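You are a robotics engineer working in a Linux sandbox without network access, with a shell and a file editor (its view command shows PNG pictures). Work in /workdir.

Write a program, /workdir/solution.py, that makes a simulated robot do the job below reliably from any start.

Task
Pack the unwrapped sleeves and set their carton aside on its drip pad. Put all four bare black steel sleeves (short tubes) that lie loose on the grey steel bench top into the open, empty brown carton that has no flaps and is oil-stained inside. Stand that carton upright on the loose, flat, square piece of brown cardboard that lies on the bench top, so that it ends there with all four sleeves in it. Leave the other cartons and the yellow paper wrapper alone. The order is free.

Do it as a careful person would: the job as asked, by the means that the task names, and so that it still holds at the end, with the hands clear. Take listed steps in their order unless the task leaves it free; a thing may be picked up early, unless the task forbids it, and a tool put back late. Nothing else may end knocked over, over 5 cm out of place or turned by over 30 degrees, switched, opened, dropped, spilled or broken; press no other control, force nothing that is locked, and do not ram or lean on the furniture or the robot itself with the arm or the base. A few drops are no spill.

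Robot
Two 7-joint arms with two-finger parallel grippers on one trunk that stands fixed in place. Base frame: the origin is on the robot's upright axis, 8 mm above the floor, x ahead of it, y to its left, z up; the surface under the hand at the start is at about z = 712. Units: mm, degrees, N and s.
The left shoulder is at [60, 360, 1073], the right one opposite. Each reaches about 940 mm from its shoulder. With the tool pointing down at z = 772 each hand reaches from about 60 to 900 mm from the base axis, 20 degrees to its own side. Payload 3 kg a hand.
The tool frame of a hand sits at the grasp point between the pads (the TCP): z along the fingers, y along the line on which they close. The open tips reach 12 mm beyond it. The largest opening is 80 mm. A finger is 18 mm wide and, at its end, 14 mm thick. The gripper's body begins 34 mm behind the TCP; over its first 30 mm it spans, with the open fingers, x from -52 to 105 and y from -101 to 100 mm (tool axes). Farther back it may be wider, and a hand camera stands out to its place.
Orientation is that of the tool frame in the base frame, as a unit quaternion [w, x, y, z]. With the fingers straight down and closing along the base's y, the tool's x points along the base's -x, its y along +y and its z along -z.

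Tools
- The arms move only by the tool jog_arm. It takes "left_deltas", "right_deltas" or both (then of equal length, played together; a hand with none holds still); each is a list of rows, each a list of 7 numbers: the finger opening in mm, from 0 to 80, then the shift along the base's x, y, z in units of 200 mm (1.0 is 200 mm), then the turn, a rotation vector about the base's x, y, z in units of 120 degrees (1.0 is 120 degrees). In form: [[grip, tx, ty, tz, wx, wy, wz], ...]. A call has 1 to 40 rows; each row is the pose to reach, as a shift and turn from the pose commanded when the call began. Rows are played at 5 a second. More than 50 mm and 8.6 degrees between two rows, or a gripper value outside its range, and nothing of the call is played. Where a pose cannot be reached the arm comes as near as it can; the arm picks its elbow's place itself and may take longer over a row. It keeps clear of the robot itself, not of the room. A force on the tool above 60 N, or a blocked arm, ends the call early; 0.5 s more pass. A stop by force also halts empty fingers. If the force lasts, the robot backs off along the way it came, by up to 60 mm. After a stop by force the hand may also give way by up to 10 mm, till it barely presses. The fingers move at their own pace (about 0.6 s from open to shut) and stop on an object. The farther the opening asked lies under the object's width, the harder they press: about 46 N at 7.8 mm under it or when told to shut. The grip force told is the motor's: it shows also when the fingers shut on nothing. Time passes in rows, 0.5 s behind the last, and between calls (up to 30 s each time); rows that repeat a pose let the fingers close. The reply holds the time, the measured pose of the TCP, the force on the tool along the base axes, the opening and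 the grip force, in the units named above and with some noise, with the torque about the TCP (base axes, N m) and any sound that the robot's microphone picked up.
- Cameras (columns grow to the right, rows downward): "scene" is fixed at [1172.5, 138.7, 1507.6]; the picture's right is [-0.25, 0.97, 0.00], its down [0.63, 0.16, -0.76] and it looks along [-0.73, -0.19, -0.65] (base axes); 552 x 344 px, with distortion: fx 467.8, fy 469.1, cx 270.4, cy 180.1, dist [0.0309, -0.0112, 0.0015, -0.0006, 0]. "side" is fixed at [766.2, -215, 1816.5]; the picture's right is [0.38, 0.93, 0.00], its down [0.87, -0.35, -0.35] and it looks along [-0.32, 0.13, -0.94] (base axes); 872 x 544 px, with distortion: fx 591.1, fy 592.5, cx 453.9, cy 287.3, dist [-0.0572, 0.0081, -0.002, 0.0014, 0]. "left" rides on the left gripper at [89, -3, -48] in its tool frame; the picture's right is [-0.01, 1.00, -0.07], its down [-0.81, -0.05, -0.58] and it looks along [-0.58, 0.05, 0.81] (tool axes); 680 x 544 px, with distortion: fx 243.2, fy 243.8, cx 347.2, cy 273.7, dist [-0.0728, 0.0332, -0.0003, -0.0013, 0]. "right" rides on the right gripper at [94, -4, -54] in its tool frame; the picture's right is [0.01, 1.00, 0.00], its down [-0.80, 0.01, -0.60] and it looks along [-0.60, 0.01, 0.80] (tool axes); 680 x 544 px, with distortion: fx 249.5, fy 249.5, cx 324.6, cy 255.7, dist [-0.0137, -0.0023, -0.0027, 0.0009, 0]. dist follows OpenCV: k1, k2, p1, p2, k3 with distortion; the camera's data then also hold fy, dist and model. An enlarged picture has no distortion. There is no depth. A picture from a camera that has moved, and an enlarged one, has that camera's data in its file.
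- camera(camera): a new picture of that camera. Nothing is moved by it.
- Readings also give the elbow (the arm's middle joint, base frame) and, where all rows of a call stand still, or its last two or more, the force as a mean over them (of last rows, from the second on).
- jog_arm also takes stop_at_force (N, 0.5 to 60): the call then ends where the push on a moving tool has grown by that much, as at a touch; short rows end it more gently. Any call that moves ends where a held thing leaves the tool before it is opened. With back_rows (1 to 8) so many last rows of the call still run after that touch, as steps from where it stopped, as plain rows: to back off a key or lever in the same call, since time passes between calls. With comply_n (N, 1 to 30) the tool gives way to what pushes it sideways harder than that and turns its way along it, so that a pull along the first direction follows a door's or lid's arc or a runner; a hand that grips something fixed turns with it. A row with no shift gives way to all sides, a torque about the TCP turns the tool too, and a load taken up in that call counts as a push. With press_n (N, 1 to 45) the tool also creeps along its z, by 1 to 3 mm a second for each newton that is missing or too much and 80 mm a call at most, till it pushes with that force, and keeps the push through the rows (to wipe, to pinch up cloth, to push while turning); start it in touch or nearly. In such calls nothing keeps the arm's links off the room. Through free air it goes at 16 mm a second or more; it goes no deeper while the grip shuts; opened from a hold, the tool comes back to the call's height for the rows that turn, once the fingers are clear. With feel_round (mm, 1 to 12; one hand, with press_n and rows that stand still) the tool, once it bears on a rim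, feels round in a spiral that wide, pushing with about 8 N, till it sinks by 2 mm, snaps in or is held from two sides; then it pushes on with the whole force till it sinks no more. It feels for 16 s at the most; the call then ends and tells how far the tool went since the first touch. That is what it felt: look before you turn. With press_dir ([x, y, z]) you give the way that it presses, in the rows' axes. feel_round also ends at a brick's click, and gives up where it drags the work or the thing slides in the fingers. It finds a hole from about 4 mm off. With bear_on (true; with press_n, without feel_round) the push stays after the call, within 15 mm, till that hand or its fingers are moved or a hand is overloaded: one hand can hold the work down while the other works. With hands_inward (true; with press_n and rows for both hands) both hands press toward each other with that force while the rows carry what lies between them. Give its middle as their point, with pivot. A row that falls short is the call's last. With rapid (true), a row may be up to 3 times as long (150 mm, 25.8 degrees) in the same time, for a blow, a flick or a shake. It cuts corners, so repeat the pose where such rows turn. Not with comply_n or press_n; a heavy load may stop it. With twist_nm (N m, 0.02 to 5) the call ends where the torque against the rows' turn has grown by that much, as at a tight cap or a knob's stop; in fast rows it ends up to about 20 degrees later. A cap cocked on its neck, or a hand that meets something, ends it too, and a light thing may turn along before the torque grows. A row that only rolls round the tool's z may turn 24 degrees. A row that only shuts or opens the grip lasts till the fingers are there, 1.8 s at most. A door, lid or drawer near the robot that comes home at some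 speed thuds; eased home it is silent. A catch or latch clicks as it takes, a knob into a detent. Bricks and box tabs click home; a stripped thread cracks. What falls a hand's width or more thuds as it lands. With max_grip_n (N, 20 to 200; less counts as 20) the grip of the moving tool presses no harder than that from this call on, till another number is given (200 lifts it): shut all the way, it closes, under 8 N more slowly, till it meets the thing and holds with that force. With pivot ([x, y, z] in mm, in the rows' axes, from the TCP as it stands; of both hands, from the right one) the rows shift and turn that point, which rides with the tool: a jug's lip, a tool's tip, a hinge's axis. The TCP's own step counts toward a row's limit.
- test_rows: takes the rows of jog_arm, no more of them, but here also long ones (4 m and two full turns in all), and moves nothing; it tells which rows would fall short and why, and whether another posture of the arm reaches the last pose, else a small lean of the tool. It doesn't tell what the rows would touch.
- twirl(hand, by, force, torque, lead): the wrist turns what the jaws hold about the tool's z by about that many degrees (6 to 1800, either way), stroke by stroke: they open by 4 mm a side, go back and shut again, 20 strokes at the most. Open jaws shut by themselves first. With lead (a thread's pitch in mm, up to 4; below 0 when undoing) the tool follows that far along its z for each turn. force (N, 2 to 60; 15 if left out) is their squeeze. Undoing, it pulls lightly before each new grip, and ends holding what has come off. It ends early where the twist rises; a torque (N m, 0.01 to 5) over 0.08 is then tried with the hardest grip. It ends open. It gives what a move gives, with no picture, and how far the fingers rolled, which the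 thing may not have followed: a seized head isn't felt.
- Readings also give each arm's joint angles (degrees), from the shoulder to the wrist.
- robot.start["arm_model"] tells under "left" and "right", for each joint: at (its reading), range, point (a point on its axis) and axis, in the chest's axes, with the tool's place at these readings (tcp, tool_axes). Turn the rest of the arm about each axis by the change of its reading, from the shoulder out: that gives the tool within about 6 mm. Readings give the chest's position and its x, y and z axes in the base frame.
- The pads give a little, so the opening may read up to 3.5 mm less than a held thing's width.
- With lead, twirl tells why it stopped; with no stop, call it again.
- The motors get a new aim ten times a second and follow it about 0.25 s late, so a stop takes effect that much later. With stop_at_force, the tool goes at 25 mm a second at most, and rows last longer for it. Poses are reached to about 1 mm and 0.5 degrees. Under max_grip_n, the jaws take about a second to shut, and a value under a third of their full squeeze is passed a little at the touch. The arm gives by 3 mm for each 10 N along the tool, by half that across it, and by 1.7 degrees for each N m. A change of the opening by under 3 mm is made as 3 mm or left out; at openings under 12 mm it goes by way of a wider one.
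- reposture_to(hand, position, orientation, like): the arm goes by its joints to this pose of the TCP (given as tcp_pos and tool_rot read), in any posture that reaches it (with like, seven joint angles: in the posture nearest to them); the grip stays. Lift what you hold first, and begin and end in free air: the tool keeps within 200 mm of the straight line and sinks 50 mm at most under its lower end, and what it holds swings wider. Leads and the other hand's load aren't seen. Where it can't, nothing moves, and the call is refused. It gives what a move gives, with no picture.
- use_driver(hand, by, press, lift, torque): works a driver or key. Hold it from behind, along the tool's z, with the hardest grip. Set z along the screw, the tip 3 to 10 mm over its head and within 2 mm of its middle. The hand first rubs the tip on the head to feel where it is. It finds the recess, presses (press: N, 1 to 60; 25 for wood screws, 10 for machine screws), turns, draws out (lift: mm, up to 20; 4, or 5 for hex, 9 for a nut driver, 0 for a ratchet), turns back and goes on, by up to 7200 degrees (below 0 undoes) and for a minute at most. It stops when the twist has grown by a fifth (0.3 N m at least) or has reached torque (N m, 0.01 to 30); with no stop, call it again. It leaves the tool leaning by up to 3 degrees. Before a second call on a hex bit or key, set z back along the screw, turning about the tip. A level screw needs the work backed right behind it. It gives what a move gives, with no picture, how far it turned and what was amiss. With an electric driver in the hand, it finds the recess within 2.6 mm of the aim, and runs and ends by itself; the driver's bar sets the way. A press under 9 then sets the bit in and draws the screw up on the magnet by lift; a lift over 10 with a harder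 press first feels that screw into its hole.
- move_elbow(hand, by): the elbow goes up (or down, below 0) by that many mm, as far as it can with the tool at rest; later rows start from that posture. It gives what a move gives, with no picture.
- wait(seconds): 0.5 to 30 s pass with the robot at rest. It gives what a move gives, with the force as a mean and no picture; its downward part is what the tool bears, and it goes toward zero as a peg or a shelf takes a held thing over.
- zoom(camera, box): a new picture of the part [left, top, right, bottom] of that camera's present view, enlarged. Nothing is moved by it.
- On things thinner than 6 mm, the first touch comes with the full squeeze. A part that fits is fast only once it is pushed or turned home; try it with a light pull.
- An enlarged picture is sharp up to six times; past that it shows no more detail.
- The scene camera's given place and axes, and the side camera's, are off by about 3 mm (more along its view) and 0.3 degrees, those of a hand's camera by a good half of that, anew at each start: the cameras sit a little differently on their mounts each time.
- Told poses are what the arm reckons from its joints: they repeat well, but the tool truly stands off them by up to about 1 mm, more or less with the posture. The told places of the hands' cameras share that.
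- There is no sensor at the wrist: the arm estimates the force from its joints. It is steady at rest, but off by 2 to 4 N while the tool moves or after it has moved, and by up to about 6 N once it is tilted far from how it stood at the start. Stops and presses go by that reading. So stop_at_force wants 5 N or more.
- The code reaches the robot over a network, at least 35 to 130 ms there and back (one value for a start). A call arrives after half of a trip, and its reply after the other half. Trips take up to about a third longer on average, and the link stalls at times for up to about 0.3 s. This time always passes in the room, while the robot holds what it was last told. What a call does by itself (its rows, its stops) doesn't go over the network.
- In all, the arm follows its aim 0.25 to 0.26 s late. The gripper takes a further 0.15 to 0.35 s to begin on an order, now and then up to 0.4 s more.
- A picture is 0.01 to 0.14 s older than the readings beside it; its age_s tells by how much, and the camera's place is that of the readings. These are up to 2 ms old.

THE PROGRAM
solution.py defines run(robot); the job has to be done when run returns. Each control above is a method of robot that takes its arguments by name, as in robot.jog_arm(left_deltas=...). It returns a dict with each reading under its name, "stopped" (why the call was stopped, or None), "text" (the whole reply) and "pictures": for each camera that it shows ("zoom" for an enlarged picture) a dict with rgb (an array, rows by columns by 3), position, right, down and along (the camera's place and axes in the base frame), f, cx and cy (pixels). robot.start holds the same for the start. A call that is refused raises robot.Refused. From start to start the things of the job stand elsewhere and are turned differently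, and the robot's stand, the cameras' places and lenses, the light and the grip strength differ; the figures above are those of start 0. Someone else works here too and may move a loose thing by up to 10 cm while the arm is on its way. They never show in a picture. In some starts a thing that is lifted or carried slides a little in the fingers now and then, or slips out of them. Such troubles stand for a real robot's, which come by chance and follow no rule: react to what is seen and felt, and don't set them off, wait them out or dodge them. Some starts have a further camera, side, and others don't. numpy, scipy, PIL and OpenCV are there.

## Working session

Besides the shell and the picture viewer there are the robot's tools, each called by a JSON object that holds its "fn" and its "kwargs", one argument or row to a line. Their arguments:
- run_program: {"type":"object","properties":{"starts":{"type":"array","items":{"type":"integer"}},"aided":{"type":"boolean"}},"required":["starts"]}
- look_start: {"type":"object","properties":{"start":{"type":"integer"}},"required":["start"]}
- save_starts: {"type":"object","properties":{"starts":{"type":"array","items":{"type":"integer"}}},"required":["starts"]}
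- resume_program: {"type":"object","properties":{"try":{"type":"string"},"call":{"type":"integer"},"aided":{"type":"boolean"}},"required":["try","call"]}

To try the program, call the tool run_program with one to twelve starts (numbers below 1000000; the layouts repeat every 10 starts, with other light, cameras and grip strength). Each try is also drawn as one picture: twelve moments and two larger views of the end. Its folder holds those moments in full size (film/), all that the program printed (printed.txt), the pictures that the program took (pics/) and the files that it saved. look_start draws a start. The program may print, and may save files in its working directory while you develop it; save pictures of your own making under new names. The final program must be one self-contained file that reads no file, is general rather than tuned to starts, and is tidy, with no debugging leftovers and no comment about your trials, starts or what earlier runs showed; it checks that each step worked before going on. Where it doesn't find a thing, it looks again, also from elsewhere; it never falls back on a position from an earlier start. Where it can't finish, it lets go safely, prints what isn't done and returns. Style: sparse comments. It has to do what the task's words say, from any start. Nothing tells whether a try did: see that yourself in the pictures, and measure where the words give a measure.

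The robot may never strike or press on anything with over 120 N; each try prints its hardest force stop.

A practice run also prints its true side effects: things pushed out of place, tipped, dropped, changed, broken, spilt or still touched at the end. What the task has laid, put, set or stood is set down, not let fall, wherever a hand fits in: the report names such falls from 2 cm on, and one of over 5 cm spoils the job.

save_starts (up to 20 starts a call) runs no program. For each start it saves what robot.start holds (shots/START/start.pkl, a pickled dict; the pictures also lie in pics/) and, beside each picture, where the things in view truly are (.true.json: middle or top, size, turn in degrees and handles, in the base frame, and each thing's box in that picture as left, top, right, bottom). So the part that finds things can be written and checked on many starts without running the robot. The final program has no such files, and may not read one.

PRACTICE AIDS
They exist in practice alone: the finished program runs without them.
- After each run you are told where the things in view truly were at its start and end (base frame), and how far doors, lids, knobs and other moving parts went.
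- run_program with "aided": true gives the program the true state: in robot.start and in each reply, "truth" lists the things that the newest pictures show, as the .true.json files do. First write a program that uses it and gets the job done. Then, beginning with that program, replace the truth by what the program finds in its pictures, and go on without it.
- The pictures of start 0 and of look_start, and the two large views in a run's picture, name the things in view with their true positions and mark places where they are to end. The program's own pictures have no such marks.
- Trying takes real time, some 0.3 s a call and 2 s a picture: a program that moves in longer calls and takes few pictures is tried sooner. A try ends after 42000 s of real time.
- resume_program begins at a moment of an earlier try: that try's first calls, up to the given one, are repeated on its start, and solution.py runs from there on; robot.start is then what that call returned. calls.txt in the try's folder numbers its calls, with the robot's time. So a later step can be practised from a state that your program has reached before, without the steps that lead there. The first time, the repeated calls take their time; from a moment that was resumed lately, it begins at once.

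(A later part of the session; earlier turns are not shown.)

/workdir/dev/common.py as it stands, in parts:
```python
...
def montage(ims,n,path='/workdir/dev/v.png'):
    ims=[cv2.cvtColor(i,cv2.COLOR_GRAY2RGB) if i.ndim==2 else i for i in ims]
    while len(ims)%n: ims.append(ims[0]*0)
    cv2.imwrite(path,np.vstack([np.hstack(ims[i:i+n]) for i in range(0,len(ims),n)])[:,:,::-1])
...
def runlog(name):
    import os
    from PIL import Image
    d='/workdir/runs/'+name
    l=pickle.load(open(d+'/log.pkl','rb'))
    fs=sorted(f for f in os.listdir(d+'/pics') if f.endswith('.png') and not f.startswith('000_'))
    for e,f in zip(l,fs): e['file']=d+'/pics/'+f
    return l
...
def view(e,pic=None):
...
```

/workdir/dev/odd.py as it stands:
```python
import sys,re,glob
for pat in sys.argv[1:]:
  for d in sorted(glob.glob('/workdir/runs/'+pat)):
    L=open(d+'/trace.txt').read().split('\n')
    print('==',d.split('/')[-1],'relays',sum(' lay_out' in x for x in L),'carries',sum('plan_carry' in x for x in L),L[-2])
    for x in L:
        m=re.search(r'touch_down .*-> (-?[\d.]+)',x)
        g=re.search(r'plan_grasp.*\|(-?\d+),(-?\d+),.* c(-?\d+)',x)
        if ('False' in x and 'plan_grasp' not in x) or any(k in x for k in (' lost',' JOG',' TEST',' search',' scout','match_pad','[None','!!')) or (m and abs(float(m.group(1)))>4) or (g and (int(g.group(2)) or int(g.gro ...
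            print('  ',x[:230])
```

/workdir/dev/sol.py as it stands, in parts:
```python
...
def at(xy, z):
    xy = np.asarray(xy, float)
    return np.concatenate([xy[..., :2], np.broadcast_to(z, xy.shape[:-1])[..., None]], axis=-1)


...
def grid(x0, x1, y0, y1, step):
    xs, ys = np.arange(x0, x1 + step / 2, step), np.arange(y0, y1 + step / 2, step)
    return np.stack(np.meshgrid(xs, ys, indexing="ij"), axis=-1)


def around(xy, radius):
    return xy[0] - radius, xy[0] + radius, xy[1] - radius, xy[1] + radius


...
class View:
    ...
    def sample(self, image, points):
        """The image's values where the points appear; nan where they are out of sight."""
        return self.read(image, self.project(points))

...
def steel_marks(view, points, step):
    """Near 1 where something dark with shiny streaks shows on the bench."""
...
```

{"fn": "run_program", "kwargs": {
  "starts": [50,41,42,43,44,48,59],
  "aided": true
}}

```text
start 50: the program ran to its end; ended at 904 s after 403 calls; force stops 0; side effects: pad front tipped; pad front on the floor; sleeve on the floor; pad front was pushed out of place; picture: runs/009_start50/film.png
truly, at the start (base frame, mm): steel sleeve middle [447.0, 319.0, 724.0], turned 2.0 degrees; empty carton middle [558.0, -23.0, 769.0], turned -178.0 degrees; steel sleeve middle [345.0, 112.0, 724.0], turned -6.0 degrees; steel sleeve middle [644.0, 166.0, 724.0], turned -92.0 degrees; steel sleeve middle [542.0, 164.0, 724.0], turned -53.0 degrees; cardboard pad middle [543.0, -351.0, 714.0], turned 178.0 degrees; flapped carton near flap middle [746.0, -25.0, 805.0], turned to 186.0 degrees (shut 0.0, open 186.0); flapped carton right flap middle [894.0, -144.0, 819.0], turned to 178.0 degrees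 (shut 0.0, open 178.0); crumpled plastic bag middle [902.0, -42.0, 834.0]
truly, at the end (base frame, mm): steel sleeve middle [608.0, -596.0, 730.0], turned 53.0 degrees; empty carton middle [534.0, -558.0, 769.0], turned -91.0 degrees; steel sleeve middle [765.0, -1669.0, 4.0], turned -178.0 degrees; steel sleeve middle [529.0, -610.0, 730.0], turned 119.0 degrees; steel sleeve middle [458.0, -610.0, 730.0], turned -55.0 degrees; cardboard pad middle [530.0, -671.0, -1.0], turned -173.0 degrees
truly, parts that move: flapped carton near flap turns from 0 (shut) to 186 (open) degrees: 186 at the start, 186 to 186 on the way, 186 at the end; flapped carton right flap turns from 0 (shut) to 178 (open) degrees: 178 at the start, 178 to 178 on the way, 178 at the end; flapped carton left flap turns from 0 (shut) to 130 (open) degrees: 130 at the start, 130 to 130 on the way, 130 at the end; lined carton near flap turns from 0 (shut) to 186 (open) degrees: 186 at the start, 186 to 186 on the way, 186 at the end; lined carton right flap turns from 0 (shut) to 256 (open) degrees: 256 at the start, 256 to 256 on the way, 256 at the end
Not done: no further sleeve was found that could be taken. The carton is on its pad and holds 3 of 4 sleeves.

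start 41: the program ran to its end; ended at 412 s after 193 calls; force stops 0; side effects: none; picture: runs/009_start41/film.png
truly, at the start (base frame, mm): steel sleeve middle [580.0, 196.0, 739.0], turned 1.0 degrees; empty carton middle [592.0, -12.0, 785.0], turned 112.0 degrees; steel sleeve middle [458.0, 370.0, 739.0], turned -123.0 degrees; steel sleeve middle [726.0, 361.0, 739.0], turned 147.0 degrees; steel sleeve middle [570.0, 431.0, 739.0], turned -175.0 degrees; cardboard pad middle [690.0, -348.0, 730.0], turned 176.0 degrees; flapped carton near flap middle [825.0, 0.0, 821.0], turned to 186.0 degrees (shut 0.0, open 186.0); flapped carton right flap middle [972.0, -119.0, 834.0], turned to 178.0 degrees (shut 0.0, open 178.0); crumpled plastic bag middle [980.0, -17.0, 849.0]
truly, at the end (base frame, mm): steel sleeve middle [645.0, -333.0, 750.0], turned 135.0 degrees; empty carton middle [691.0, -349.0, 790.0], turned 85.0 degrees; steel sleeve middle [700.0, -303.0, 750.0], turned -125.0 degrees; steel sleeve middle [741.0, -341.0, 750.0], turned 36.0 degrees; steel sleeve middle [690.0, -400.0, 750.0], turned 85.0 degrees; cardboard pad middle [690.0, -348.0, 730.0], turned 176.0 degrees
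truly, parts that move: flapped carton near flap turns from 0 (shut) to 186 (open) degrees: 186 at the start, 186 to 186 on the way, 186 at the end; flapped carton right flap turns from 0 (shut) to 178 (open) degrees: 178 at the start, 178 to 178 on the way, 178 at the end; flapped carton left flap turns from 0 (shut) to 130 (open) degrees: 130 at the start, 130 to 130 on the way, 130 at the end
Done: the carton stands on its pad with all four sleeves in it.

start 42: the program ran to its end; ended at 431 s after 200 calls; force stops 0; side effects: none; picture: runs/009_start42/film.png
truly, at the start (base frame, mm): steel sleeve middle [571.0, 101.0, 733.0], turned 95.0 degrees; empty carton middle [533.0, -107.0, 779.0], turned -4.0 degrees; steel sleeve middle [657.0, 370.0, 733.0], turned 23.0 degrees; steel sleeve middle [667.0, 142.0, 733.0], turned -172.0 degrees; steel sleeve middle [571.0, 290.0, 733.0], turned -169.0 degrees; cardboard pad middle [482.0, -372.0, 724.0], turned -114.0 degrees; flapped carton near flap middle [801.0, -67.0, 815.0], turned to 186.0 degrees (shut 0.0, open 186.0); flapped carton right flap middle [943.0, -192.0, 828.0], turned to 178.0 degrees (shut 0.0, open 178.0); crumpled plastic bag middle [956.0, -91.0, 843.0]
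truly, at the end (base frame, mm): steel sleeve middle [468.0, -423.0, 744.0], turned -75.0 degrees; empty carton middle [480.0, -373.0, 784.0], turned -25.0 degrees; steel sleeve middle [517.0, -340.0, 744.0], turned 26.0 degrees; steel sleeve middle [441.0, -338.0, 744.0], turned -51.0 degrees; steel sleeve middle [526.0, -397.0, 744.0], turned -179.0 degrees; cardboard pad middle [482.0, -372.0, 724.0], turned -114.0 degrees
truly, parts that move: flapped carton near flap turns from 0 (shut) to 186 (open) degrees: 186 at the start, 186 to 186 on the way, 186 at the end; flapped carton right flap turns from 0 (shut) to 178 (open) degrees: 178 at the start, 178 to 178 on the way, 178 at the end; flapped carton left flap turns from 0 (shut) to 130 (open) degrees: 130 at the start, 130 to 130 on the way, 130 at the end; lined carton right flap turns from 0 (shut) to 256 (open) degrees: 256 at the start, 256 to 256 on the way, 256 at the end
Done: the carton stands on its pad with all four sleeves in it.

start 43: the program ran to its end; ended at 46 s after 18 calls; force stops 0; side effects: none; picture: runs/009_start43/film.png
truly, at the start (base frame, mm): steel sleeve middle [386.0, 306.0, 732.0], turned -166.0 degrees; empty carton middle [408.0, -39.0, 777.0], turned 93.0 degrees; steel sleeve middle [508.0, 398.0, 732.0], turned 105.0 degrees; steel sleeve middle [550.0, 125.0, 732.0], turned 104.0 degrees; steel sleeve middle [586.0, 325.0, 732.0], turned 131.0 degrees; cardboard pad middle [410.0, -395.0, 722.0], turned 34.0 degrees; flapped carton near flap middle [744.0, -31.0, 814.0], turned to 186.0 degrees (shut 0.0, open 186.0); flapped carton right flap middle [882.0, -161.0, 827.0], turned to 178.0 degrees (shut 0.0, open 178.0); crumpled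 plastic bag middle [897.0, -60.0, 842.0]
truly, at the end (base frame, mm): steel sleeve middle [386.0, 306.0, 732.0], turned -166.0 degrees; empty carton middle [408.0, -39.0, 777.0], turned 93.0 degrees; steel sleeve middle [508.0, 398.0, 732.0], turned 105.0 degrees; steel sleeve middle [550.0, 125.0, 732.0], turned 104.0 degrees; steel sleeve middle [586.0, 325.0, 732.0], turned 131.0 degrees; cardboard pad middle [410.0, -395.0, 722.0], turned 34.0 degrees
truly, parts that move: flapped carton near flap turns from 0 (shut) to 186 (open) degrees: 186 at the start, 186 to 186 on the way, 186 at the end; flapped carton right flap turns from 0 (shut) to 178 (open) degrees: 178 at the start, 178 to 178 on the way, 178 at the end; flapped carton left flap turns from 0 (shut) to 130 (open) degrees: 130 at the start, 130 to 130 on the way, 130 at the end
Not done: 'NoneType' object has no attribute 'arm'. The carton is not on its pad and holds 0 of 4 sleeves.

start 44: the program ran to its end; ended at 496 s after 214 calls; force stops 0; side effects: none; picture: runs/009_start44/film.png
truly, at the start (base frame, mm): steel sleeve middle [615.0, 131.0, 727.0], turned 135.0 degrees; empty carton middle [427.0, -66.0, 772.0], turned -103.0 degrees; steel sleeve middle [309.0, 278.0, 727.0], turned -94.0 degrees; steel sleeve middle [463.0, 398.0, 727.0], turned -26.0 degrees; steel sleeve middle [526.0, 476.0, 727.0], turned -114.0 degrees; cardboard pad middle [519.0, -369.0, 717.0], turned 97.0 degrees; flapped carton near flap middle [742.0, 26.0, 809.0], turned to 186.0 degrees (shut 0.0, open 186.0)
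truly, at the end (base frame, mm): steel sleeve middle [493.0, -325.0, 738.0], turned -42.0 degrees; empty carton middle [523.0, -371.0, 777.0], turned -172.0 degrees; steel sleeve middle [471.0, -383.0, 738.0], turned 8.0 degrees; steel sleeve middle [571.0, -359.0, 738.0], turned -162.0 degrees; steel sleeve middle [541.0, -419.0, 738.0], turned 138.0 degrees; cardboard pad middle [518.0, -369.0, 717.0], turned 97.0 degrees
truly, parts that move: flapped carton near flap turns from 0 (shut) to 186 (open) degrees: 186 at the start, 186 to 186 on the way, 186 at the end; flapped carton left flap turns from 0 (shut) to 130 (open) degrees: 130 at the start, 130 to 130 on the way, 130 at the end; flapped carton right flap turns from 0 (shut) to 178 (open) degrees: 178 at the start, 178 to 178 on the way, 178 at the end; lined carton right flap turns from 0 (shut) to 256 (open) degrees: 256 at the start, 256 to 256 on the way, 256 at the end; lined carton near flap turns from 0 (shut) to 186 (open) degrees: 186 at the start, 186 to 186 on the way, 186 at the end
Done: the carton stands on its pad with all four sleeves in it.

start 48: the program ran to its end; ended at 47 s after 22 calls; force stops 0; side effects: none; picture: runs/009_start48/film.png
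truly, at the start (base frame, mm): steel sleeve middle [351.0, -48.0, 725.0], turned -172.0 degrees; empty carton middle [536.0, -99.0, 770.0], turned 5.0 degrees; steel sleeve middle [453.0, 286.0, 725.0], turned -172.0 degrees; steel sleeve middle [665.0, 319.0, 725.0], turned 10.0 degrees; steel sleeve middle [405.0, 118.0, 725.0], turned -142.0 degrees; cardboard pad middle [638.0, -442.0, 715.0], turned -126.0 degrees; flapped carton near flap middle [748.0, -92.0, 806.0], turned to 186.0 degrees (shut 0.0, open 186.0); flapped carton right flap middle [882.0, -225.0, 819.0], turned to 178.0 degrees (shut 0.0, open 178.0); crumpled plastic bag middle [901.0, -125.0, 835.0]; flapped carton left flap middle [910.0, -12.0, 841.0], turned to 130.0 degrees (shut 0.0, open 130.0)
truly, at the end (base frame, mm): steel sleeve middle [351.0, -48.0, 725.0], turned -172.0 degrees; empty carton middle [536.0, -99.0, 770.0], turned 5.0 degrees; steel sleeve middle [453.0, 286.0, 725.0], turned -172.0 degrees; steel sleeve middle [665.0, 319.0, 725.0], turned 10.0 degrees; steel sleeve middle [405.0, 118.0, 725.0], turned -142.0 degrees; cardboard pad middle [638.0, -442.0, 715.0], turned -126.0 degrees
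truly, parts that move: flapped carton near flap turns from 0 (shut) to 186 (open) degrees: 186 at the start, 186 to 186 on the way, 186 at the end; flapped carton right flap turns from 0 (shut) to 178 (open) degrees: 178 at the start, 178 to 178 on the way, 178 at the end; flapped carton left flap turns from 0 (shut) to 130 (open) degrees: 130 at the start, 130 to 130 on the way, 130 at the end; lined carton right flap turns from 0 (shut) to 256 (open) degrees: 256 at the start, 256 to 256 on the way, 256 at the end
Not done: . The carton is not on its pad and holds 0 of 4 sleeves.

start 59: the program ran to its end; ended at 980 s after 480 calls; force stops 0; side effects: none; picture: runs/009_start59/film.png
truly, at the start (base frame, mm): steel sleeve middle [469.0, 193.0, 741.0], turned 71.0 degrees; empty carton middle [606.0, -186.0, 786.0], turned -5.0 degrees; steel sleeve middle [447.0, 313.0, 741.0], turned 11.0 degrees; steel sleeve middle [693.0, 272.0, 741.0], turned -2.0 degrees; steel sleeve middle [617.0, -4.0, 741.0], turned 138.0 degrees; cardboard pad middle [484.0, -468.0, 731.0], turned -165.0 degrees; flapped carton near flap middle [796.0, -101.0, 822.0], turned to 186.0 degrees (shut 0.0, open 186.0)
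truly, at the end (base frame, mm): steel sleeve middle [528.0, -445.0, 751.0], turned 55.0 degrees; empty carton middle [484.0, -467.0, 791.0], turned -75.0 degrees; steel sleeve middle [760.0, 563.0, 741.0], turned -90.0 degrees; steel sleeve middle [431.0, -460.0, 751.0], turned 155.0 degrees; steel sleeve middle [478.0, -518.0, 752.0], turned 81.0 degrees; cardboard pad middle [484.0, -469.0, 731.0], turned -165.0 degrees
truly, parts that move: flapped carton near flap turns from 0 (shut) to 186 (open) degrees: 186 at the start, 186 to 186 on the way, 186 at the end; flapped carton left flap turns from 0 (shut) to 130 (open) degrees: 130 at the start, 130 to 130 on the way, 130 at the end; flapped carton right flap turns from 0 (shut) to 178 (open) degrees: 178 at the start, 178 to 178 on the way, 178 at the end; lined carton right flap turns from 0 (shut) to 256 (open) degrees: 256 at the start, 256 to 256 on the way, 256 at the end; lined carton near flap turns from 0 (shut) to 186 (open) degrees: 186 at the start, 180.2 to 186 on the way, 181.6 at the end
Not done: no further sleeve was found that could be taken. The carton is on its pad and holds 3 of 4 sleeves.
```

```bash
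cd /workdir/dev; awk '$1>=28 && $1<=400' ../runs/009_start50/trace.txt | grep -vE "choose_slot|find_held|find_standing|corner_views$|look_inside$|examine$|pick$|overview$|pick  -> True|pack  -> True|carton_shifted  -> F|refit_carton  -> True" | cut -c1-170 | head -70
```

```text
34   pic6 c17 r move_carton
42   pic7 c21 r carton_shifted e(561,-23,770,-178,t0)
53 touch_down [r 804.79] -> 0.51 
63   pic8 c29 r corner_views e(544,-349,774,-92,t0) c(543,-349,714,178,t0)
68 inspect  -> None [<544,-348,87 z714> [195.32 225.13 114.38] <543,-349,88 z709>]
73 find_lying  -> [[0.86 <646,168,88 z709>] [0.77 <358,112,174 z709>] [0.83 <542,165,126 z709>]] 
73 examine [ <542,165,126 z709> S(P(514,-351,829|137,0,0) d25)] -> True 
73 plan_grasp  -> G(r P(557,145,721|126,0,0) d25 o50 c54) 
79 find_lying  -> [[0.76 <540,167,126 z709>]] 
85 touch_down [r 721.41] -> 2.99 
85 correct_bench [ 3.99] -> None 
93   pic12 c43 r aim s(519,-330,924,-43,t5)
106 touch_down [r 737.90] -> 3.10 
112   pic13 c53 r look_inside e(544,-348,774,-92,t0) s(495,-338,735,-42,t21)
112 find_packed  -> [<499,-335,136 z724>] 
118 find_lying  -> [[0.83 <346,114,174 z713>] [0.51 <302,92,60 z713>]] 
118 examine [ <346,114,174 z709> S(None d0)] -> True 
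124 find_lying  -> [[0.78 <344,114,174 z713>] [0.45 <286,48,40 z713>]] 
130 touch_down [r 725.40] -> -0.90 
144 touch_down [r 726.40] -> 0.20 
166 !! mischief done
170   pic16 c75 r examine s(552,-213,724,177,t20)
170 find_lying  -> [] 
173 find_lying  -> [] 
173 examine [ <555,-124,0 z713> S(P(555,-380,833|-67,0,0) d18)] -> False 
182 find_lying  -> [[0.84 <643,166,88 z713>]] 
182 examine [ <643,166,88 z709> S(P(555,-380,833|-67,0,0) d18)] -> True 
182 plan_grasp  -> G(l P(643,166,725|88,0,0) d0 o50 c32) 
188 find_lying  -> [[0.79 <644,166,88 z713>]] 
194 touch_down [l 725.40] -> -1.40 
209 touch_down [l 725.40] -> -0.40 
212 lay_out  -> None 
220   pic20 c97 r examine s(526,-45,724,103,t0)
220 find_lying  -> [[0.93 <524,-45,104 z713>] [0.45 <307,13,94 z713>]] 
220 examine [ <524,-45,104 z713> S(P(555,-380,833|-67,0,0) d18)] -> True 
220 plan_grasp  -> G(r P(520,-27,725|-76,0,0) d18 o50 c59) 
225 find_lying  -> [[0.94 <523,-43,104 z713>]] 
231 touch_down [r 725.40] -> -0.70 
238   pic22 c107 r aim s(551,-385,931,114,t1)
251 touch_down [r 737.90] -> -0.90 
258   pic23 c117 r look_inside s(557,-397,734,114,t0)
258 find_packed  -> [<494,-337,138 z724> <555,-395,114 z724>] 
272 find_lying  -> [[0.45 <228,-110,88 z713>] [0.43 <334,-378,104 z713>] [0.44 <276,-110,0 z713>]] 
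276 find_lying  -> [[0.50 <201,-112,90 z713>] [0.48 <285,-112,128 z713>]] 
276 examine [ <290,-252,35 z709> S(P(572,-344,833|38,0,0) d25)] -> False 
289   pic26 c125 l look_around
292   pic27 c127 l look_around
292 examine_standing [ <902,8,0 z709>] -> False 
296   pic28 c129 l look_around
299   pic29 c131 l look_around
299 examine_standing [ <825,30,0 z709>] -> False 
307   pic30 c134 r look_around
310   pic31 c136 r look_around
310 examine_standing [ <880,-138,0 z709>] -> False 
315 find_lying  -> [[0.80 <448,316,4 z713>]] 
315 examine [ <448,316,4 z709> S(P(572,-344,833|38,0,0) d25)] -> True 
315 plan_grasp  -> G(r P(423,314,725|4,0,0) d25 o50 c138) 
321 find_lying  -> [[0.89 <446,316,4 z713>]] 
328 touch_down [r 725.40] -> -0.70 
337   pic34 c148 r aim s(568,-333,929,38,t2)
350 touch_down [r 737.90] -> 2.00 
357   pic35 c158 r look_inside s(595,-330,735,38,t1) s(557,-397,735,114,t0)
357 find_packed  -> [<595,-330,38 z724> <497,-339,136 z724> <558,-398,114 z724>] 
365   pic36 c160 r look_around
369   pic37 c162 r look_around
369 examine_standing [ <640,-435,0 z709>] -> False 
374   pic38 c165 l look_around
377   pic39 c167 l look_around
377 examine_standing [ <592,658,0 z709>] -> False 
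384   pic40 c170 r look_around
```

View /workdir/runs/009_start50/film.png

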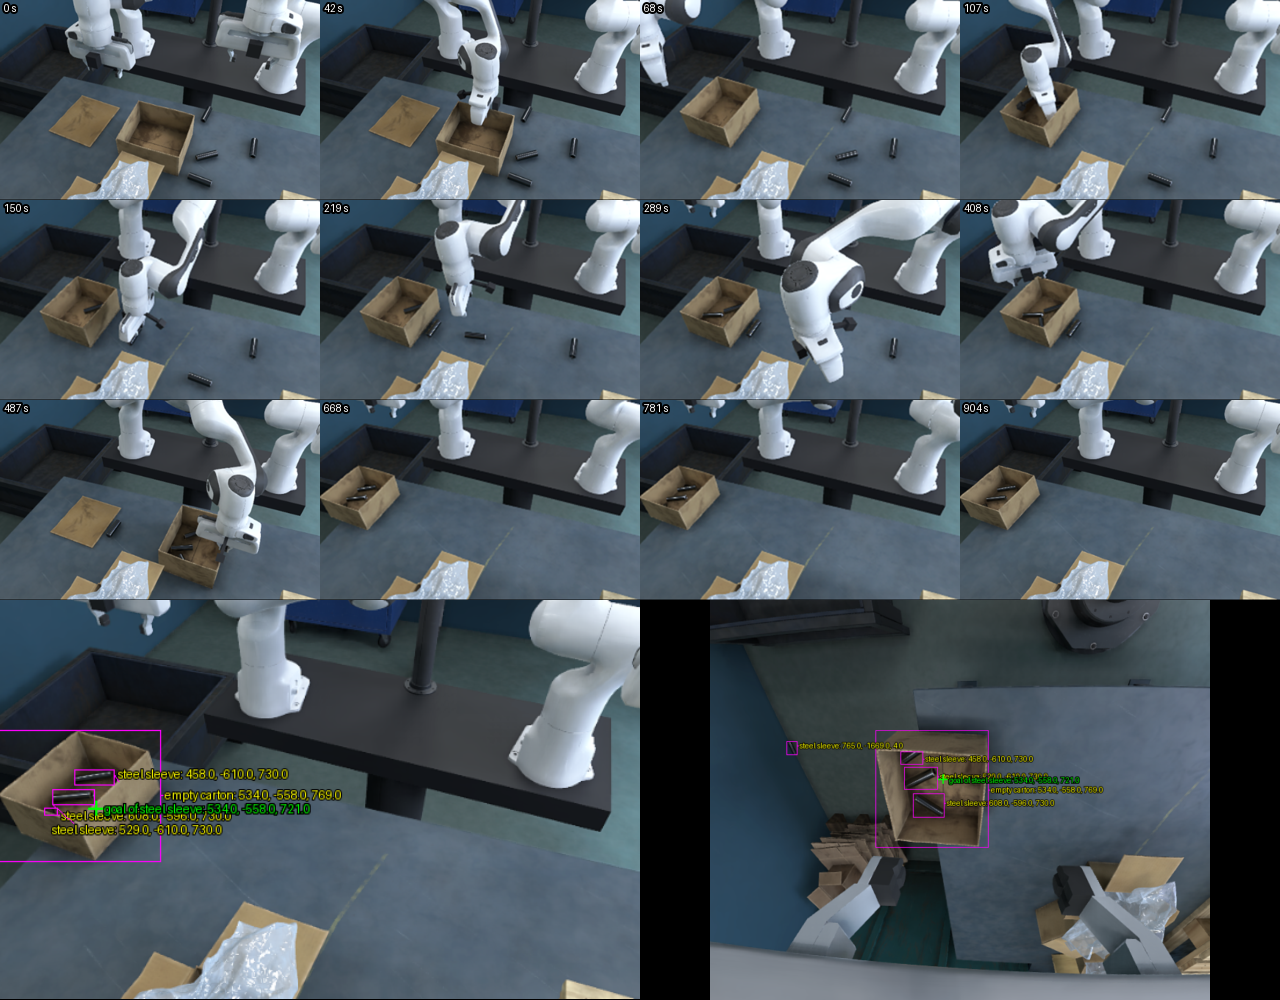

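```bash
cd /workdir/dev; awk '$1>=450 && $1<=680' ../runs/009_start50/trace.txt | grep -vE "choose_slot|find_held|find_standing|corner_views$|look_inside$|pick$|overview$|pick  -> True|pack  -> True|carton_shifted  -> F|refit_carton  -> True|find_packed|look_around" | cut -c1-190 | head -40
```

```text
452   pic52 c204 r corner_views s(612,101,730,43,t167) e(540,118,769,-92,t0) s(546,66,730,114,t36) s(469,92,730,-47,t140) c(543,-344,714,179,t0)
458 match_pad  -> <544,-340,89 z713> 
458 inspect  -> None [<540,120,88 z713> [195.32 225.13 114.38] <544,-340,89 z713>]
461 make_room  -> True 
475 examine_standing [ <521,-222,0 z709>] -> False 
475 plan_carry  -> [[[ 542.   120.     0. ] [ 522.    85.4    0. ] [ 535.1 -170.1    0. ] [ 543.8 -340.4    0.4] [ 543.8 -340.4    0.4]] 0 90.00] 
480   pic57 c215 r move_carton
487   pic58 c219 r carton_shifted s(611,102,730,43,t165) e(540,120,769,-92,t0) s(547,70,730,115,t29) s(468,93,730,-46,t139)
498 touch_down [r 808.78] -> -3.88 
509   pic59 c227 r corner_views s(616,-373,730,50,t99) e(542,-340,769,-92,t0) s(537,-450,724,178,t100) s(540,-393,730,118,t82) s(467,-386,730,-53,t61) c(532,-560,714,179,t0)
514 match_pad  -> <535,-557,89 z713> 
514 inspect  -> None [<543,-339,88 z713> [195.32 225.13 114.38] <535,-557,89 z713>]
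517 plan_carry  -> [[[ 544.3 -337.9    0. ] [ 544.3 -337.9    0. ] [ 544.3 -337.9    0. ] [ 534.5 -556.8   -0. ] [ 534.5 -556.8   -0. ]] 0 90.00] 
525   pic62 c234 r move_carton
532   pic63 c238 r carton_shifted s(616,-372,730,50,t98) e(542,-339,770,-92,t0) s(541,-388,730,118,t72) s(467,-385,730,-53,t59)
537    JOG c240 ['carry_carton', 'move_carton']  ['heard: thud, thud']
541 touch_down [r 808.78] -> -5.38 
549   pic64 c246 r corner_views s(608,-596,730,53,t82) e(534,-558,769,-91,t0) s(765,-1669,4,-178,t80) s(529,-610,730,119,t100) s(458,-610,730,-55,t40) c(530,-671,-1,-173,t177)
554 inspect  -> None [<534,-557,88 z718> [195.32 225.13 114.38] <535,-557,89 z713>]
617 find_lying  -> [[0.37 <620,-602,50 z713>]] 
623 search  -> None 
640 examine_standing [ <705,10,0 z713>] -> False 
651 examine_standing [ <821,-113,0 z713>] -> True 
651 plan_grasp  -> None 
651 make_room  -> False 
658 examine_standing [ <700,-70,0 z713>] -> False 
668 examine_standing [ <598,662,0 z713>] -> False 
```

```bash
cd /workdir/dev; tail -22 ../runs/009_start48/trace.txt | head -9 | cut -c1-200; echo; python odd.py 009_start41 009_start42 009_start44| grep -v shifted | cut -c1-150; grep -E "rake|make_room" ../runs/009_start{41,44,59}/trace.txt | cut -c1-100; awk '$1>=60' ../runs/009_start59/trace.txt | grep -E "find_lying" | grep -E "<7[4-7].,5" | cut -c1-200 | head -5; python - <<'EOF'
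from common import *
l=runlog('009_start59'); last=None
for i,e in enumerate(l):
    for t in e['truth']:
        if t['name']=='lined carton near flap':
            if t['now']!=last: print(i,e['clock'],e['tag'],e['pos'],t['now'],t['centre'],t['handles'])
            last=t['now']
EOF
```

```text
42   pic7 c20 r pick
42 find_lying  -> [[0.56 <302,11,70 z714>]] 
44 pick  -> False 
44 !! Traceback (most recent call last):
  File "solution.py", line 1370, in _work2
    try: _work(self)
         ~~~~~^^^^^^
  File "solution.py", line 1286, in work
    self.survey()

== 009_start41 relays 3 carries 2 cpu 51
   27 !! mischief done
   74 touch_down [r 822.91] -> 17.09 
   154 scout [ <727,358,148 z729>] -> None 
   154 plan_grasp  -> G(l P(727,358,744|-62,46,0) d0 o64 c26) 
== 009_start42 relays 3 carries 2 cpu 54
   28 !! mischief done
   28    TEST right hand would fall short: row 10, 11, 12 (row 10: joint 7 at its end (1 is at the shoulder); short by 15.0 mm and 90.0 degrees; anoth
   64 match_pad  -> <482,-373,156 z723> 
   338 scout [ <661,368,26 z723>] -> None 
== 009_start44 relays 2 carries 1 cpu 60
   88 !! mischief done
   274 scout [ <526,472,66 z715>] -> None 
   274 plan_grasp  -> G(l P(516,450,729|-114,20,0) d-25 o50 c33) 
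   375 scout [ <559,558,90 z715>] -> None 
   418    TEST left hand would fall short: row 8, 9, 10 (row 8: joint 2, 7 at its end (1 is at the shoulder); short by 50.0 mm and 152.0 degrees; anot
../runs/009_start44/trace.txt:396 rake  -> True 
../runs/009_start44/trace.txt:396 make_room  -> True 
../runs/009_start59/trace.txt:381 make_room  -> False 
../runs/009_start59/trace.txt:657    JOG c327 ['rake', 'w'] stopped in row 5 (left hand): the force 
../runs/009_start59/trace.txt:659 rake  -> False 
../runs/009_start59/trace.txt:659 make_room  -> False 
../runs/009_start59/trace.txt:834    JOG c413 ['rake', 'w'] stopped in row 3 (left hand): the force 
../runs/009_start59/trace.txt:835 rake  -> False 
../runs/009_start59/trace.txt:835 make_room  -> False 
119 find_lying  -> [[0.76 <618,-5,140 z731>] [0.55 <760,555,90 z731>] [0.58 <692,272,0 z731>] [0.67 <470,192,70 z731>] [0.36 <250,-680,85 z731>]] 
616 find_lying  -> [[0.48 <760,558,90 z731>]] 
635 find_lying  -> [[0.75 <760,562,90 z731>]] 
766 find_lying  -> [[0.44 <760,555,90 z731>]] 
819 find_lying  -> [[0.69 <760,561,90 z731>]] 
6 42.6 ['look_from', 'm_pallet', '<lambda>'] [ 706.36  484.81 1032.07] 186.0 [808.0, 866.0, 1004.0] [[763.0, 866.0, 999.0]]
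93 662.5 ['look_from', 'look_around', 'examine_standing'] [710.1 714.6 983.3] 180.3 [812.0, 897.0, 1009.0] [[767.0, 900.0, 1009.0]]
101 712.1 ['look_from', 'look_around', 'examine_standing'] [654.69 732.81 984.66] 180.2 [812.0, 897.0, 1010.0] [[767.0, 900.0, 1009.0]]
116 785.0 ['look_from', 'look_around', 'examine_standing'] [709.67 718.48 984.66] 181.6 [817.0, 900.0, 1008.0] [[772.0, 904.0, 1007.0]]
```

```bash
cd /workdir/dev; awk '$1>=380 && $1<=450' ../runs/009_start50/trace.txt | grep -E "find_|examine_st|search|overview" | cut -c1-230|head -20; python - <<'EOF'
from common import *
from sol import *
ims=[]
for name,i,xy in (('009_start48',7,(351,-48)),('009_start48',6,(351,-48)),('009_start50',16,(552,-213)),('009_start50',17,(552,-213))):
    e=runlog(name)[i]; v=view(e)
    cells=grid(*around(np.array(xy,float),136),1.0)[:272,:272]; p=at(cells,e['bench']+12)
    m=steel_marks(v,p,1.0); mm=np.dstack([np.nan_to_num(m)*255]*3); mm[np.isnan(m)]=(0,0,120)
    ims.append(np.hstack([cv2.resize(np.clip(v.rgb*1.3,0,255),(340,272),interpolation=cv2.INTER_AREA),np.clip(np.nan_to_num(v.sample(v.rgb,p))*1.6,0,255),mm]).astype(np.uint8))
montage(ims,2)
EOF
```

```text
387 find_standing  -> [] 
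387 examine_standing [ <838,-125,0 z709>] -> False 
394 find_standing  -> [] 
394 examine_standing [ <445,-425,0 z709>] -> False 
401 find_standing  -> [] 
401 examine_standing [ <450,-260,0 z709>] -> False 
408 find_standing  -> [] 
408 examine_standing [ <645,-268,0 z709>] -> False 
415 find_standing  -> [[0.46 <521,-222,0 z713>]] 
415 examine_standing [ <521,-222,0 z709>] -> True 
```

View /workdir/dev/v.png

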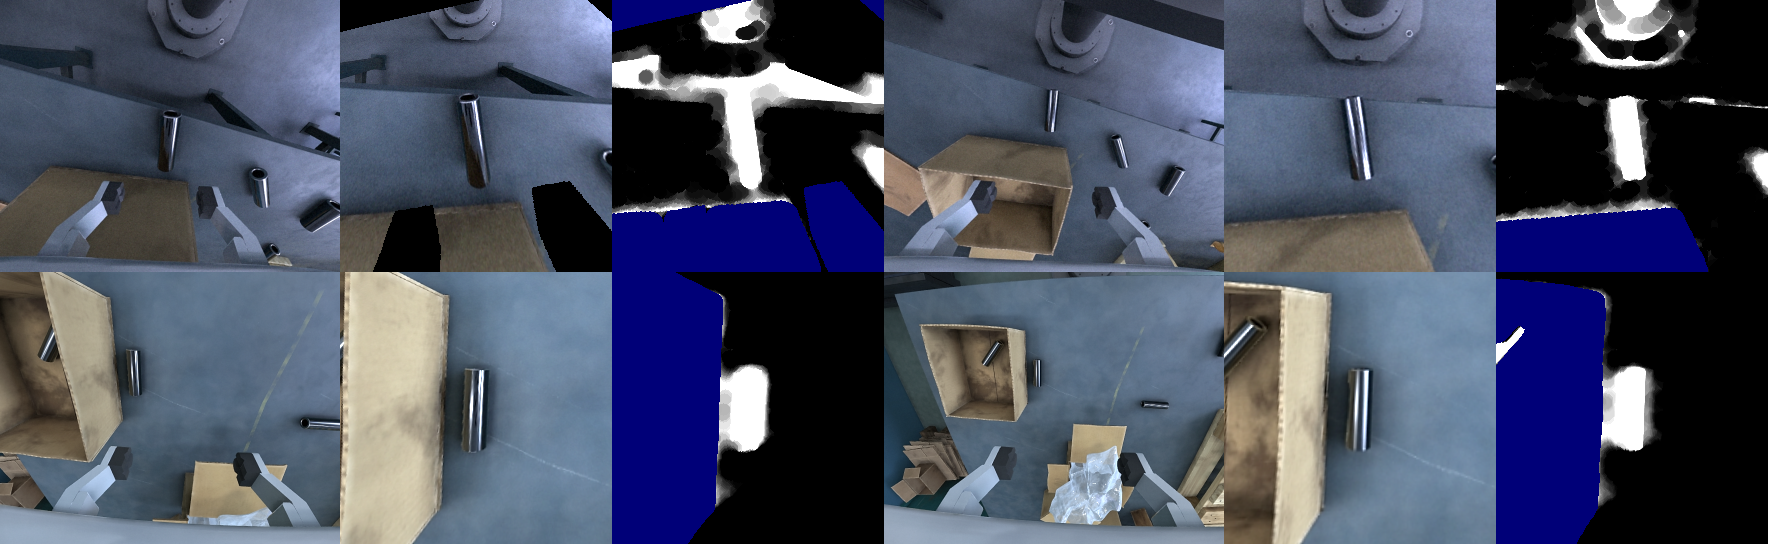

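```bash
cd /workdir/dev && ls && cat mk.sh && wc -l p*.py && cat p0_head.py p1*.py
```

```text
common.py
dbg.py
ed.py
handov.py
m_left0.png
m_left1.png
m_right0.png
m_right1.png
m_scene0.png
m_scene1.png
m_side0.png
m_side1.png
mis.py
mk.sh
motion0.py
odd.py
old_p6.txt
p0_head.py
p1_view.py
p2_find.py
p3_sleeve.py
p4_arm.py
p5_plan.py
p6_job.py
pack.py
sol.py
t_box.py
t_held.py
t_pk.py
t_scene.py
t_size.py
t_sl.py
t_slot.py
t_space.py
t_st.py
v.png
cd /workdir/dev; cat p[0-9]_*.py > sol.py
if [ "$1" = final ]; then cp sol.py ../solution.py; else cat sol.py dbg.py > ../solution.py; fi
  111 p0_head.py
   71 p1_view.py
  144 p2_find.py
  153 p3_sleeve.py
  171 p4_arm.py
  122 p5_plan.py
  555 p6_job.py
   32 pack.py
 1359 total
"""Stand the empty carton on its drip pad and lay the four loose sleeves in it."""
import copy
import itertools
from dataclasses import dataclass, replace

import cv2
import numpy as np
from scipy import ndimage, optimize
from scipy.spatial import ConvexHull
from scipy.spatial.transform import Rotation

BENCH_ABOUT = 712.0
CARTON_SIZE = (198.0, 228.0, 115.0)
WALL, FLOOR = 4.0, 6.0
PAD_SIZE = (200.0, 225.0, 5.0)
SLEEVE_SIZE = (80.0, 24.0, 24.0)
BORE = 14.5
SLEEVES = 4
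AREA = (210.0, 930.0, -720.0, 720.0)
TRAVEL = 205.0
TIP = 12.0
RAKE = 85.0
ELBOW_ROOM = 115.0
PLACE_ONLY = (0.01, 0.01, 0.01, 2.0)
# Rounds of camera stations over the reach of either hand: x, y to its side, height, yaw.
STATIONS = (((370, 300, 450, 0), (740, 60, 450, 170), (760, 400, 450, 170)),
            ((330, 60, 480, 0), (540, 560, 480, 90), (600, 220, 480, 130)))


class Trouble(Exception):
    pass


# ---------------------------------------------------------------- geometry

def wrap(angle, period=360.0):
    return (angle + period / 2) % period - period / 2


def heading(yaw):
    a = np.radians(yaw)
    return np.stack([np.cos(a), np.sin(a)], axis=-1)


def turned(xy, yaw):
    xy = np.asarray(xy, float)
    return xy[..., :1] * heading(yaw) + xy[..., 1:2] * heading(yaw + 90)


def at(xy, z):
    xy = np.asarray(xy, float)
    return np.concatenate([xy[..., :2], np.broadcast_to(z, xy.shape[:-1])[..., None]], axis=-1)


def apart(a, b):
    return float(np.linalg.norm(np.asarray(a)[:2] - np.asarray(b)[:2]))


def grid(x0, x1, y0, y1, step):
    xs, ys = np.arange(x0, x1 + step / 2, step), np.arange(y0, y1 + step / 2, step)
    return np.stack(np.meshgrid(xs, ys, indexing="ij"), axis=-1)


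def around(xy, radius):
    return xy[0] - radius, xy[0] + radius, xy[1] - radius, xy[1] + radius


def tool_axes(yaw, pitch=0.0, roll=0.0):
    """Fingers down at zero; the camera sits opposite to the yaw, and pitch raises it."""
    turn = Rotation.from_euler("ZXY", [yaw, roll, pitch], degrees=True)
    return turn.as_matrix() @ np.diag([-1.0, 1.0, -1.0])


@dataclass(eq=False)
class Thing:
    """An upright box: its middle, the direction of its first side, its size and its foot."""
    xy: np.ndarray
    yaw: float
    size: tuple
    foot: float
    tries: int = 0

    @property
    def top(self):
        return self.foot + self.size[2]

    @property
    def half(self):
        return np.array(self.size[:2]) / 2

    @property
    def standing(self):
        return self.size[2] > self.size[0]

    def world(self, local):
        return self.xy + turned(local, self.yaw)

    def local(self, xy):
        return turned(np.asarray(xy)[..., :2] - self.xy, -self.yaw)

    def outside(self, xy):
        d = np.abs(self.local(xy)) - self.half
        return np.linalg.norm(np.maximum(d, 0), axis=-1) + np.minimum(d.max(axis=-1), 0)

    def outline(self, grow=0.0):
        return self.world(np.array([(1, 1), (-1, 1), (-1, -1), (1, -1)]) * (self.half + grow))

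    def corners(self, grow=0.0):
        return np.vstack([at(self.outline(grow), z) for z in (self.foot, self.top)])


# ---------------------------------------------------------------- pictures

class View:
    """A picture, with the given convex bodies masked out."""

    def __init__(self, picture, hidden):
        self.eye = np.array(picture["position"], float)
        self.axes = np.array([picture[k] for k in ("right", "down", "along")], float)
        self.focal = picture["f"], picture.get("fy", picture["f"])
        self.centre = picture["cx"] - 0.5, picture["cy"] - 0.5
        self.dist = picture.get("dist", np.zeros(5))
        self.rgb = np.asarray(picture["rgb"], np.float32)
        self.clear = np.ones(self.rgb.shape[:2], np.float32)
        for corners in hidden:
            self.clear[self.cover(corners)] = 0

        soft = cv2.GaussianBlur(self.rgb, (0, 0), 1.0) + 4
        self.grey = np.log(self.rgb.mean(axis=2) + 10)
        tint = np.log(soft[..., 0] / soft[..., 2])
        ground = at(grid(280, 900, -700, 700, 8), BENCH_ABOUT)
        tints, greys = self.sample(tint, ground), self.sample(self.grey, ground)
        if np.isfinite(tints).sum() < 100:
            tints, greys = tint, self.grey
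        bench = tints < np.nanpercentile(tints, 12) + 0.2
        neutral = np.median(tints[bench])
        self.grey -= np.median(greys[bench])
        self.tint = tint - neutral
        self.redness = self.rgb[..., 0] + 4 - np.exp(neutral) * (self.rgb[..., 2] + 4)
        self.brown = ndimage.binary_opening(self.tint > 0.25, np.ones((5, 5)))

    def project(self, points):
        x, y, z = np.moveaxis((points - self.eye) @ self.axes.T, -1, 0)
        z = np.maximum(z, 0.01 * np.hypot(x, y) + 1e-6)
        x, y = x / z, y / z
        r2 = x * x + y * y
        k1, k2, p1, p2, k3 = self.dist
        s = np.minimum(r2, 5.0)
        scale = 1 + s * (k1 + s * (k2 + s * k3))
        fade = s / np.maximum(r2, 1e-9)
        u = x * scale + fade * (2 * p1 * x * y + p2 * (r2 + 2 * x * x))
        v = y * scale + fade * (p1 * (r2 + 2 * y * y) + 2 * p2 * x * y)
        return np.stack([u, v], axis=-1) * self.focal + self.centre

    def sample(self, image, points):
        """The image's values where the points appear; nan where they are out of sight."""
        return self.read(image, self.project(points))

    def read(self, image, pixels):
        shape = pixels.shape[:-1]
        pixels = pixels.astype(np.float32).reshape(shape[0], -1, 2)
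        values = cv2.remap(image.astype(np.float32), pixels, None, cv2.INTER_LINEAR)
        values[cv2.remap(self.clear, pixels, None, cv2.INTER_LINEAR) < 0.99] = np.nan
        return values.reshape(shape + image.shape[2:])

    def cover(self, corners):
        """The pixels that the convex body with these corners covers."""
        t = np.linspace(0, 1, 9)[:, None, None, None]
        points = (corners[:, None] * t + corners[None] * (1 - t)).reshape(-1, 3)
        points = points[(points - self.eye) @ self.axes[2] > 5]
        mask = np.zeros(self.clear.shape, np.uint8)
        if len(points):
            pixels = np.clip(self.project(points), -8000, 8000).round().astype(np.int32)
            cv2.fillConvexPoly(mask, cv2.convexHull(pixels), 1)
        return mask > 0

    def without(self, corners):
        view = copy.copy(self)
        view.clear = self.clear * ~self.cover(corners)
        return view
```

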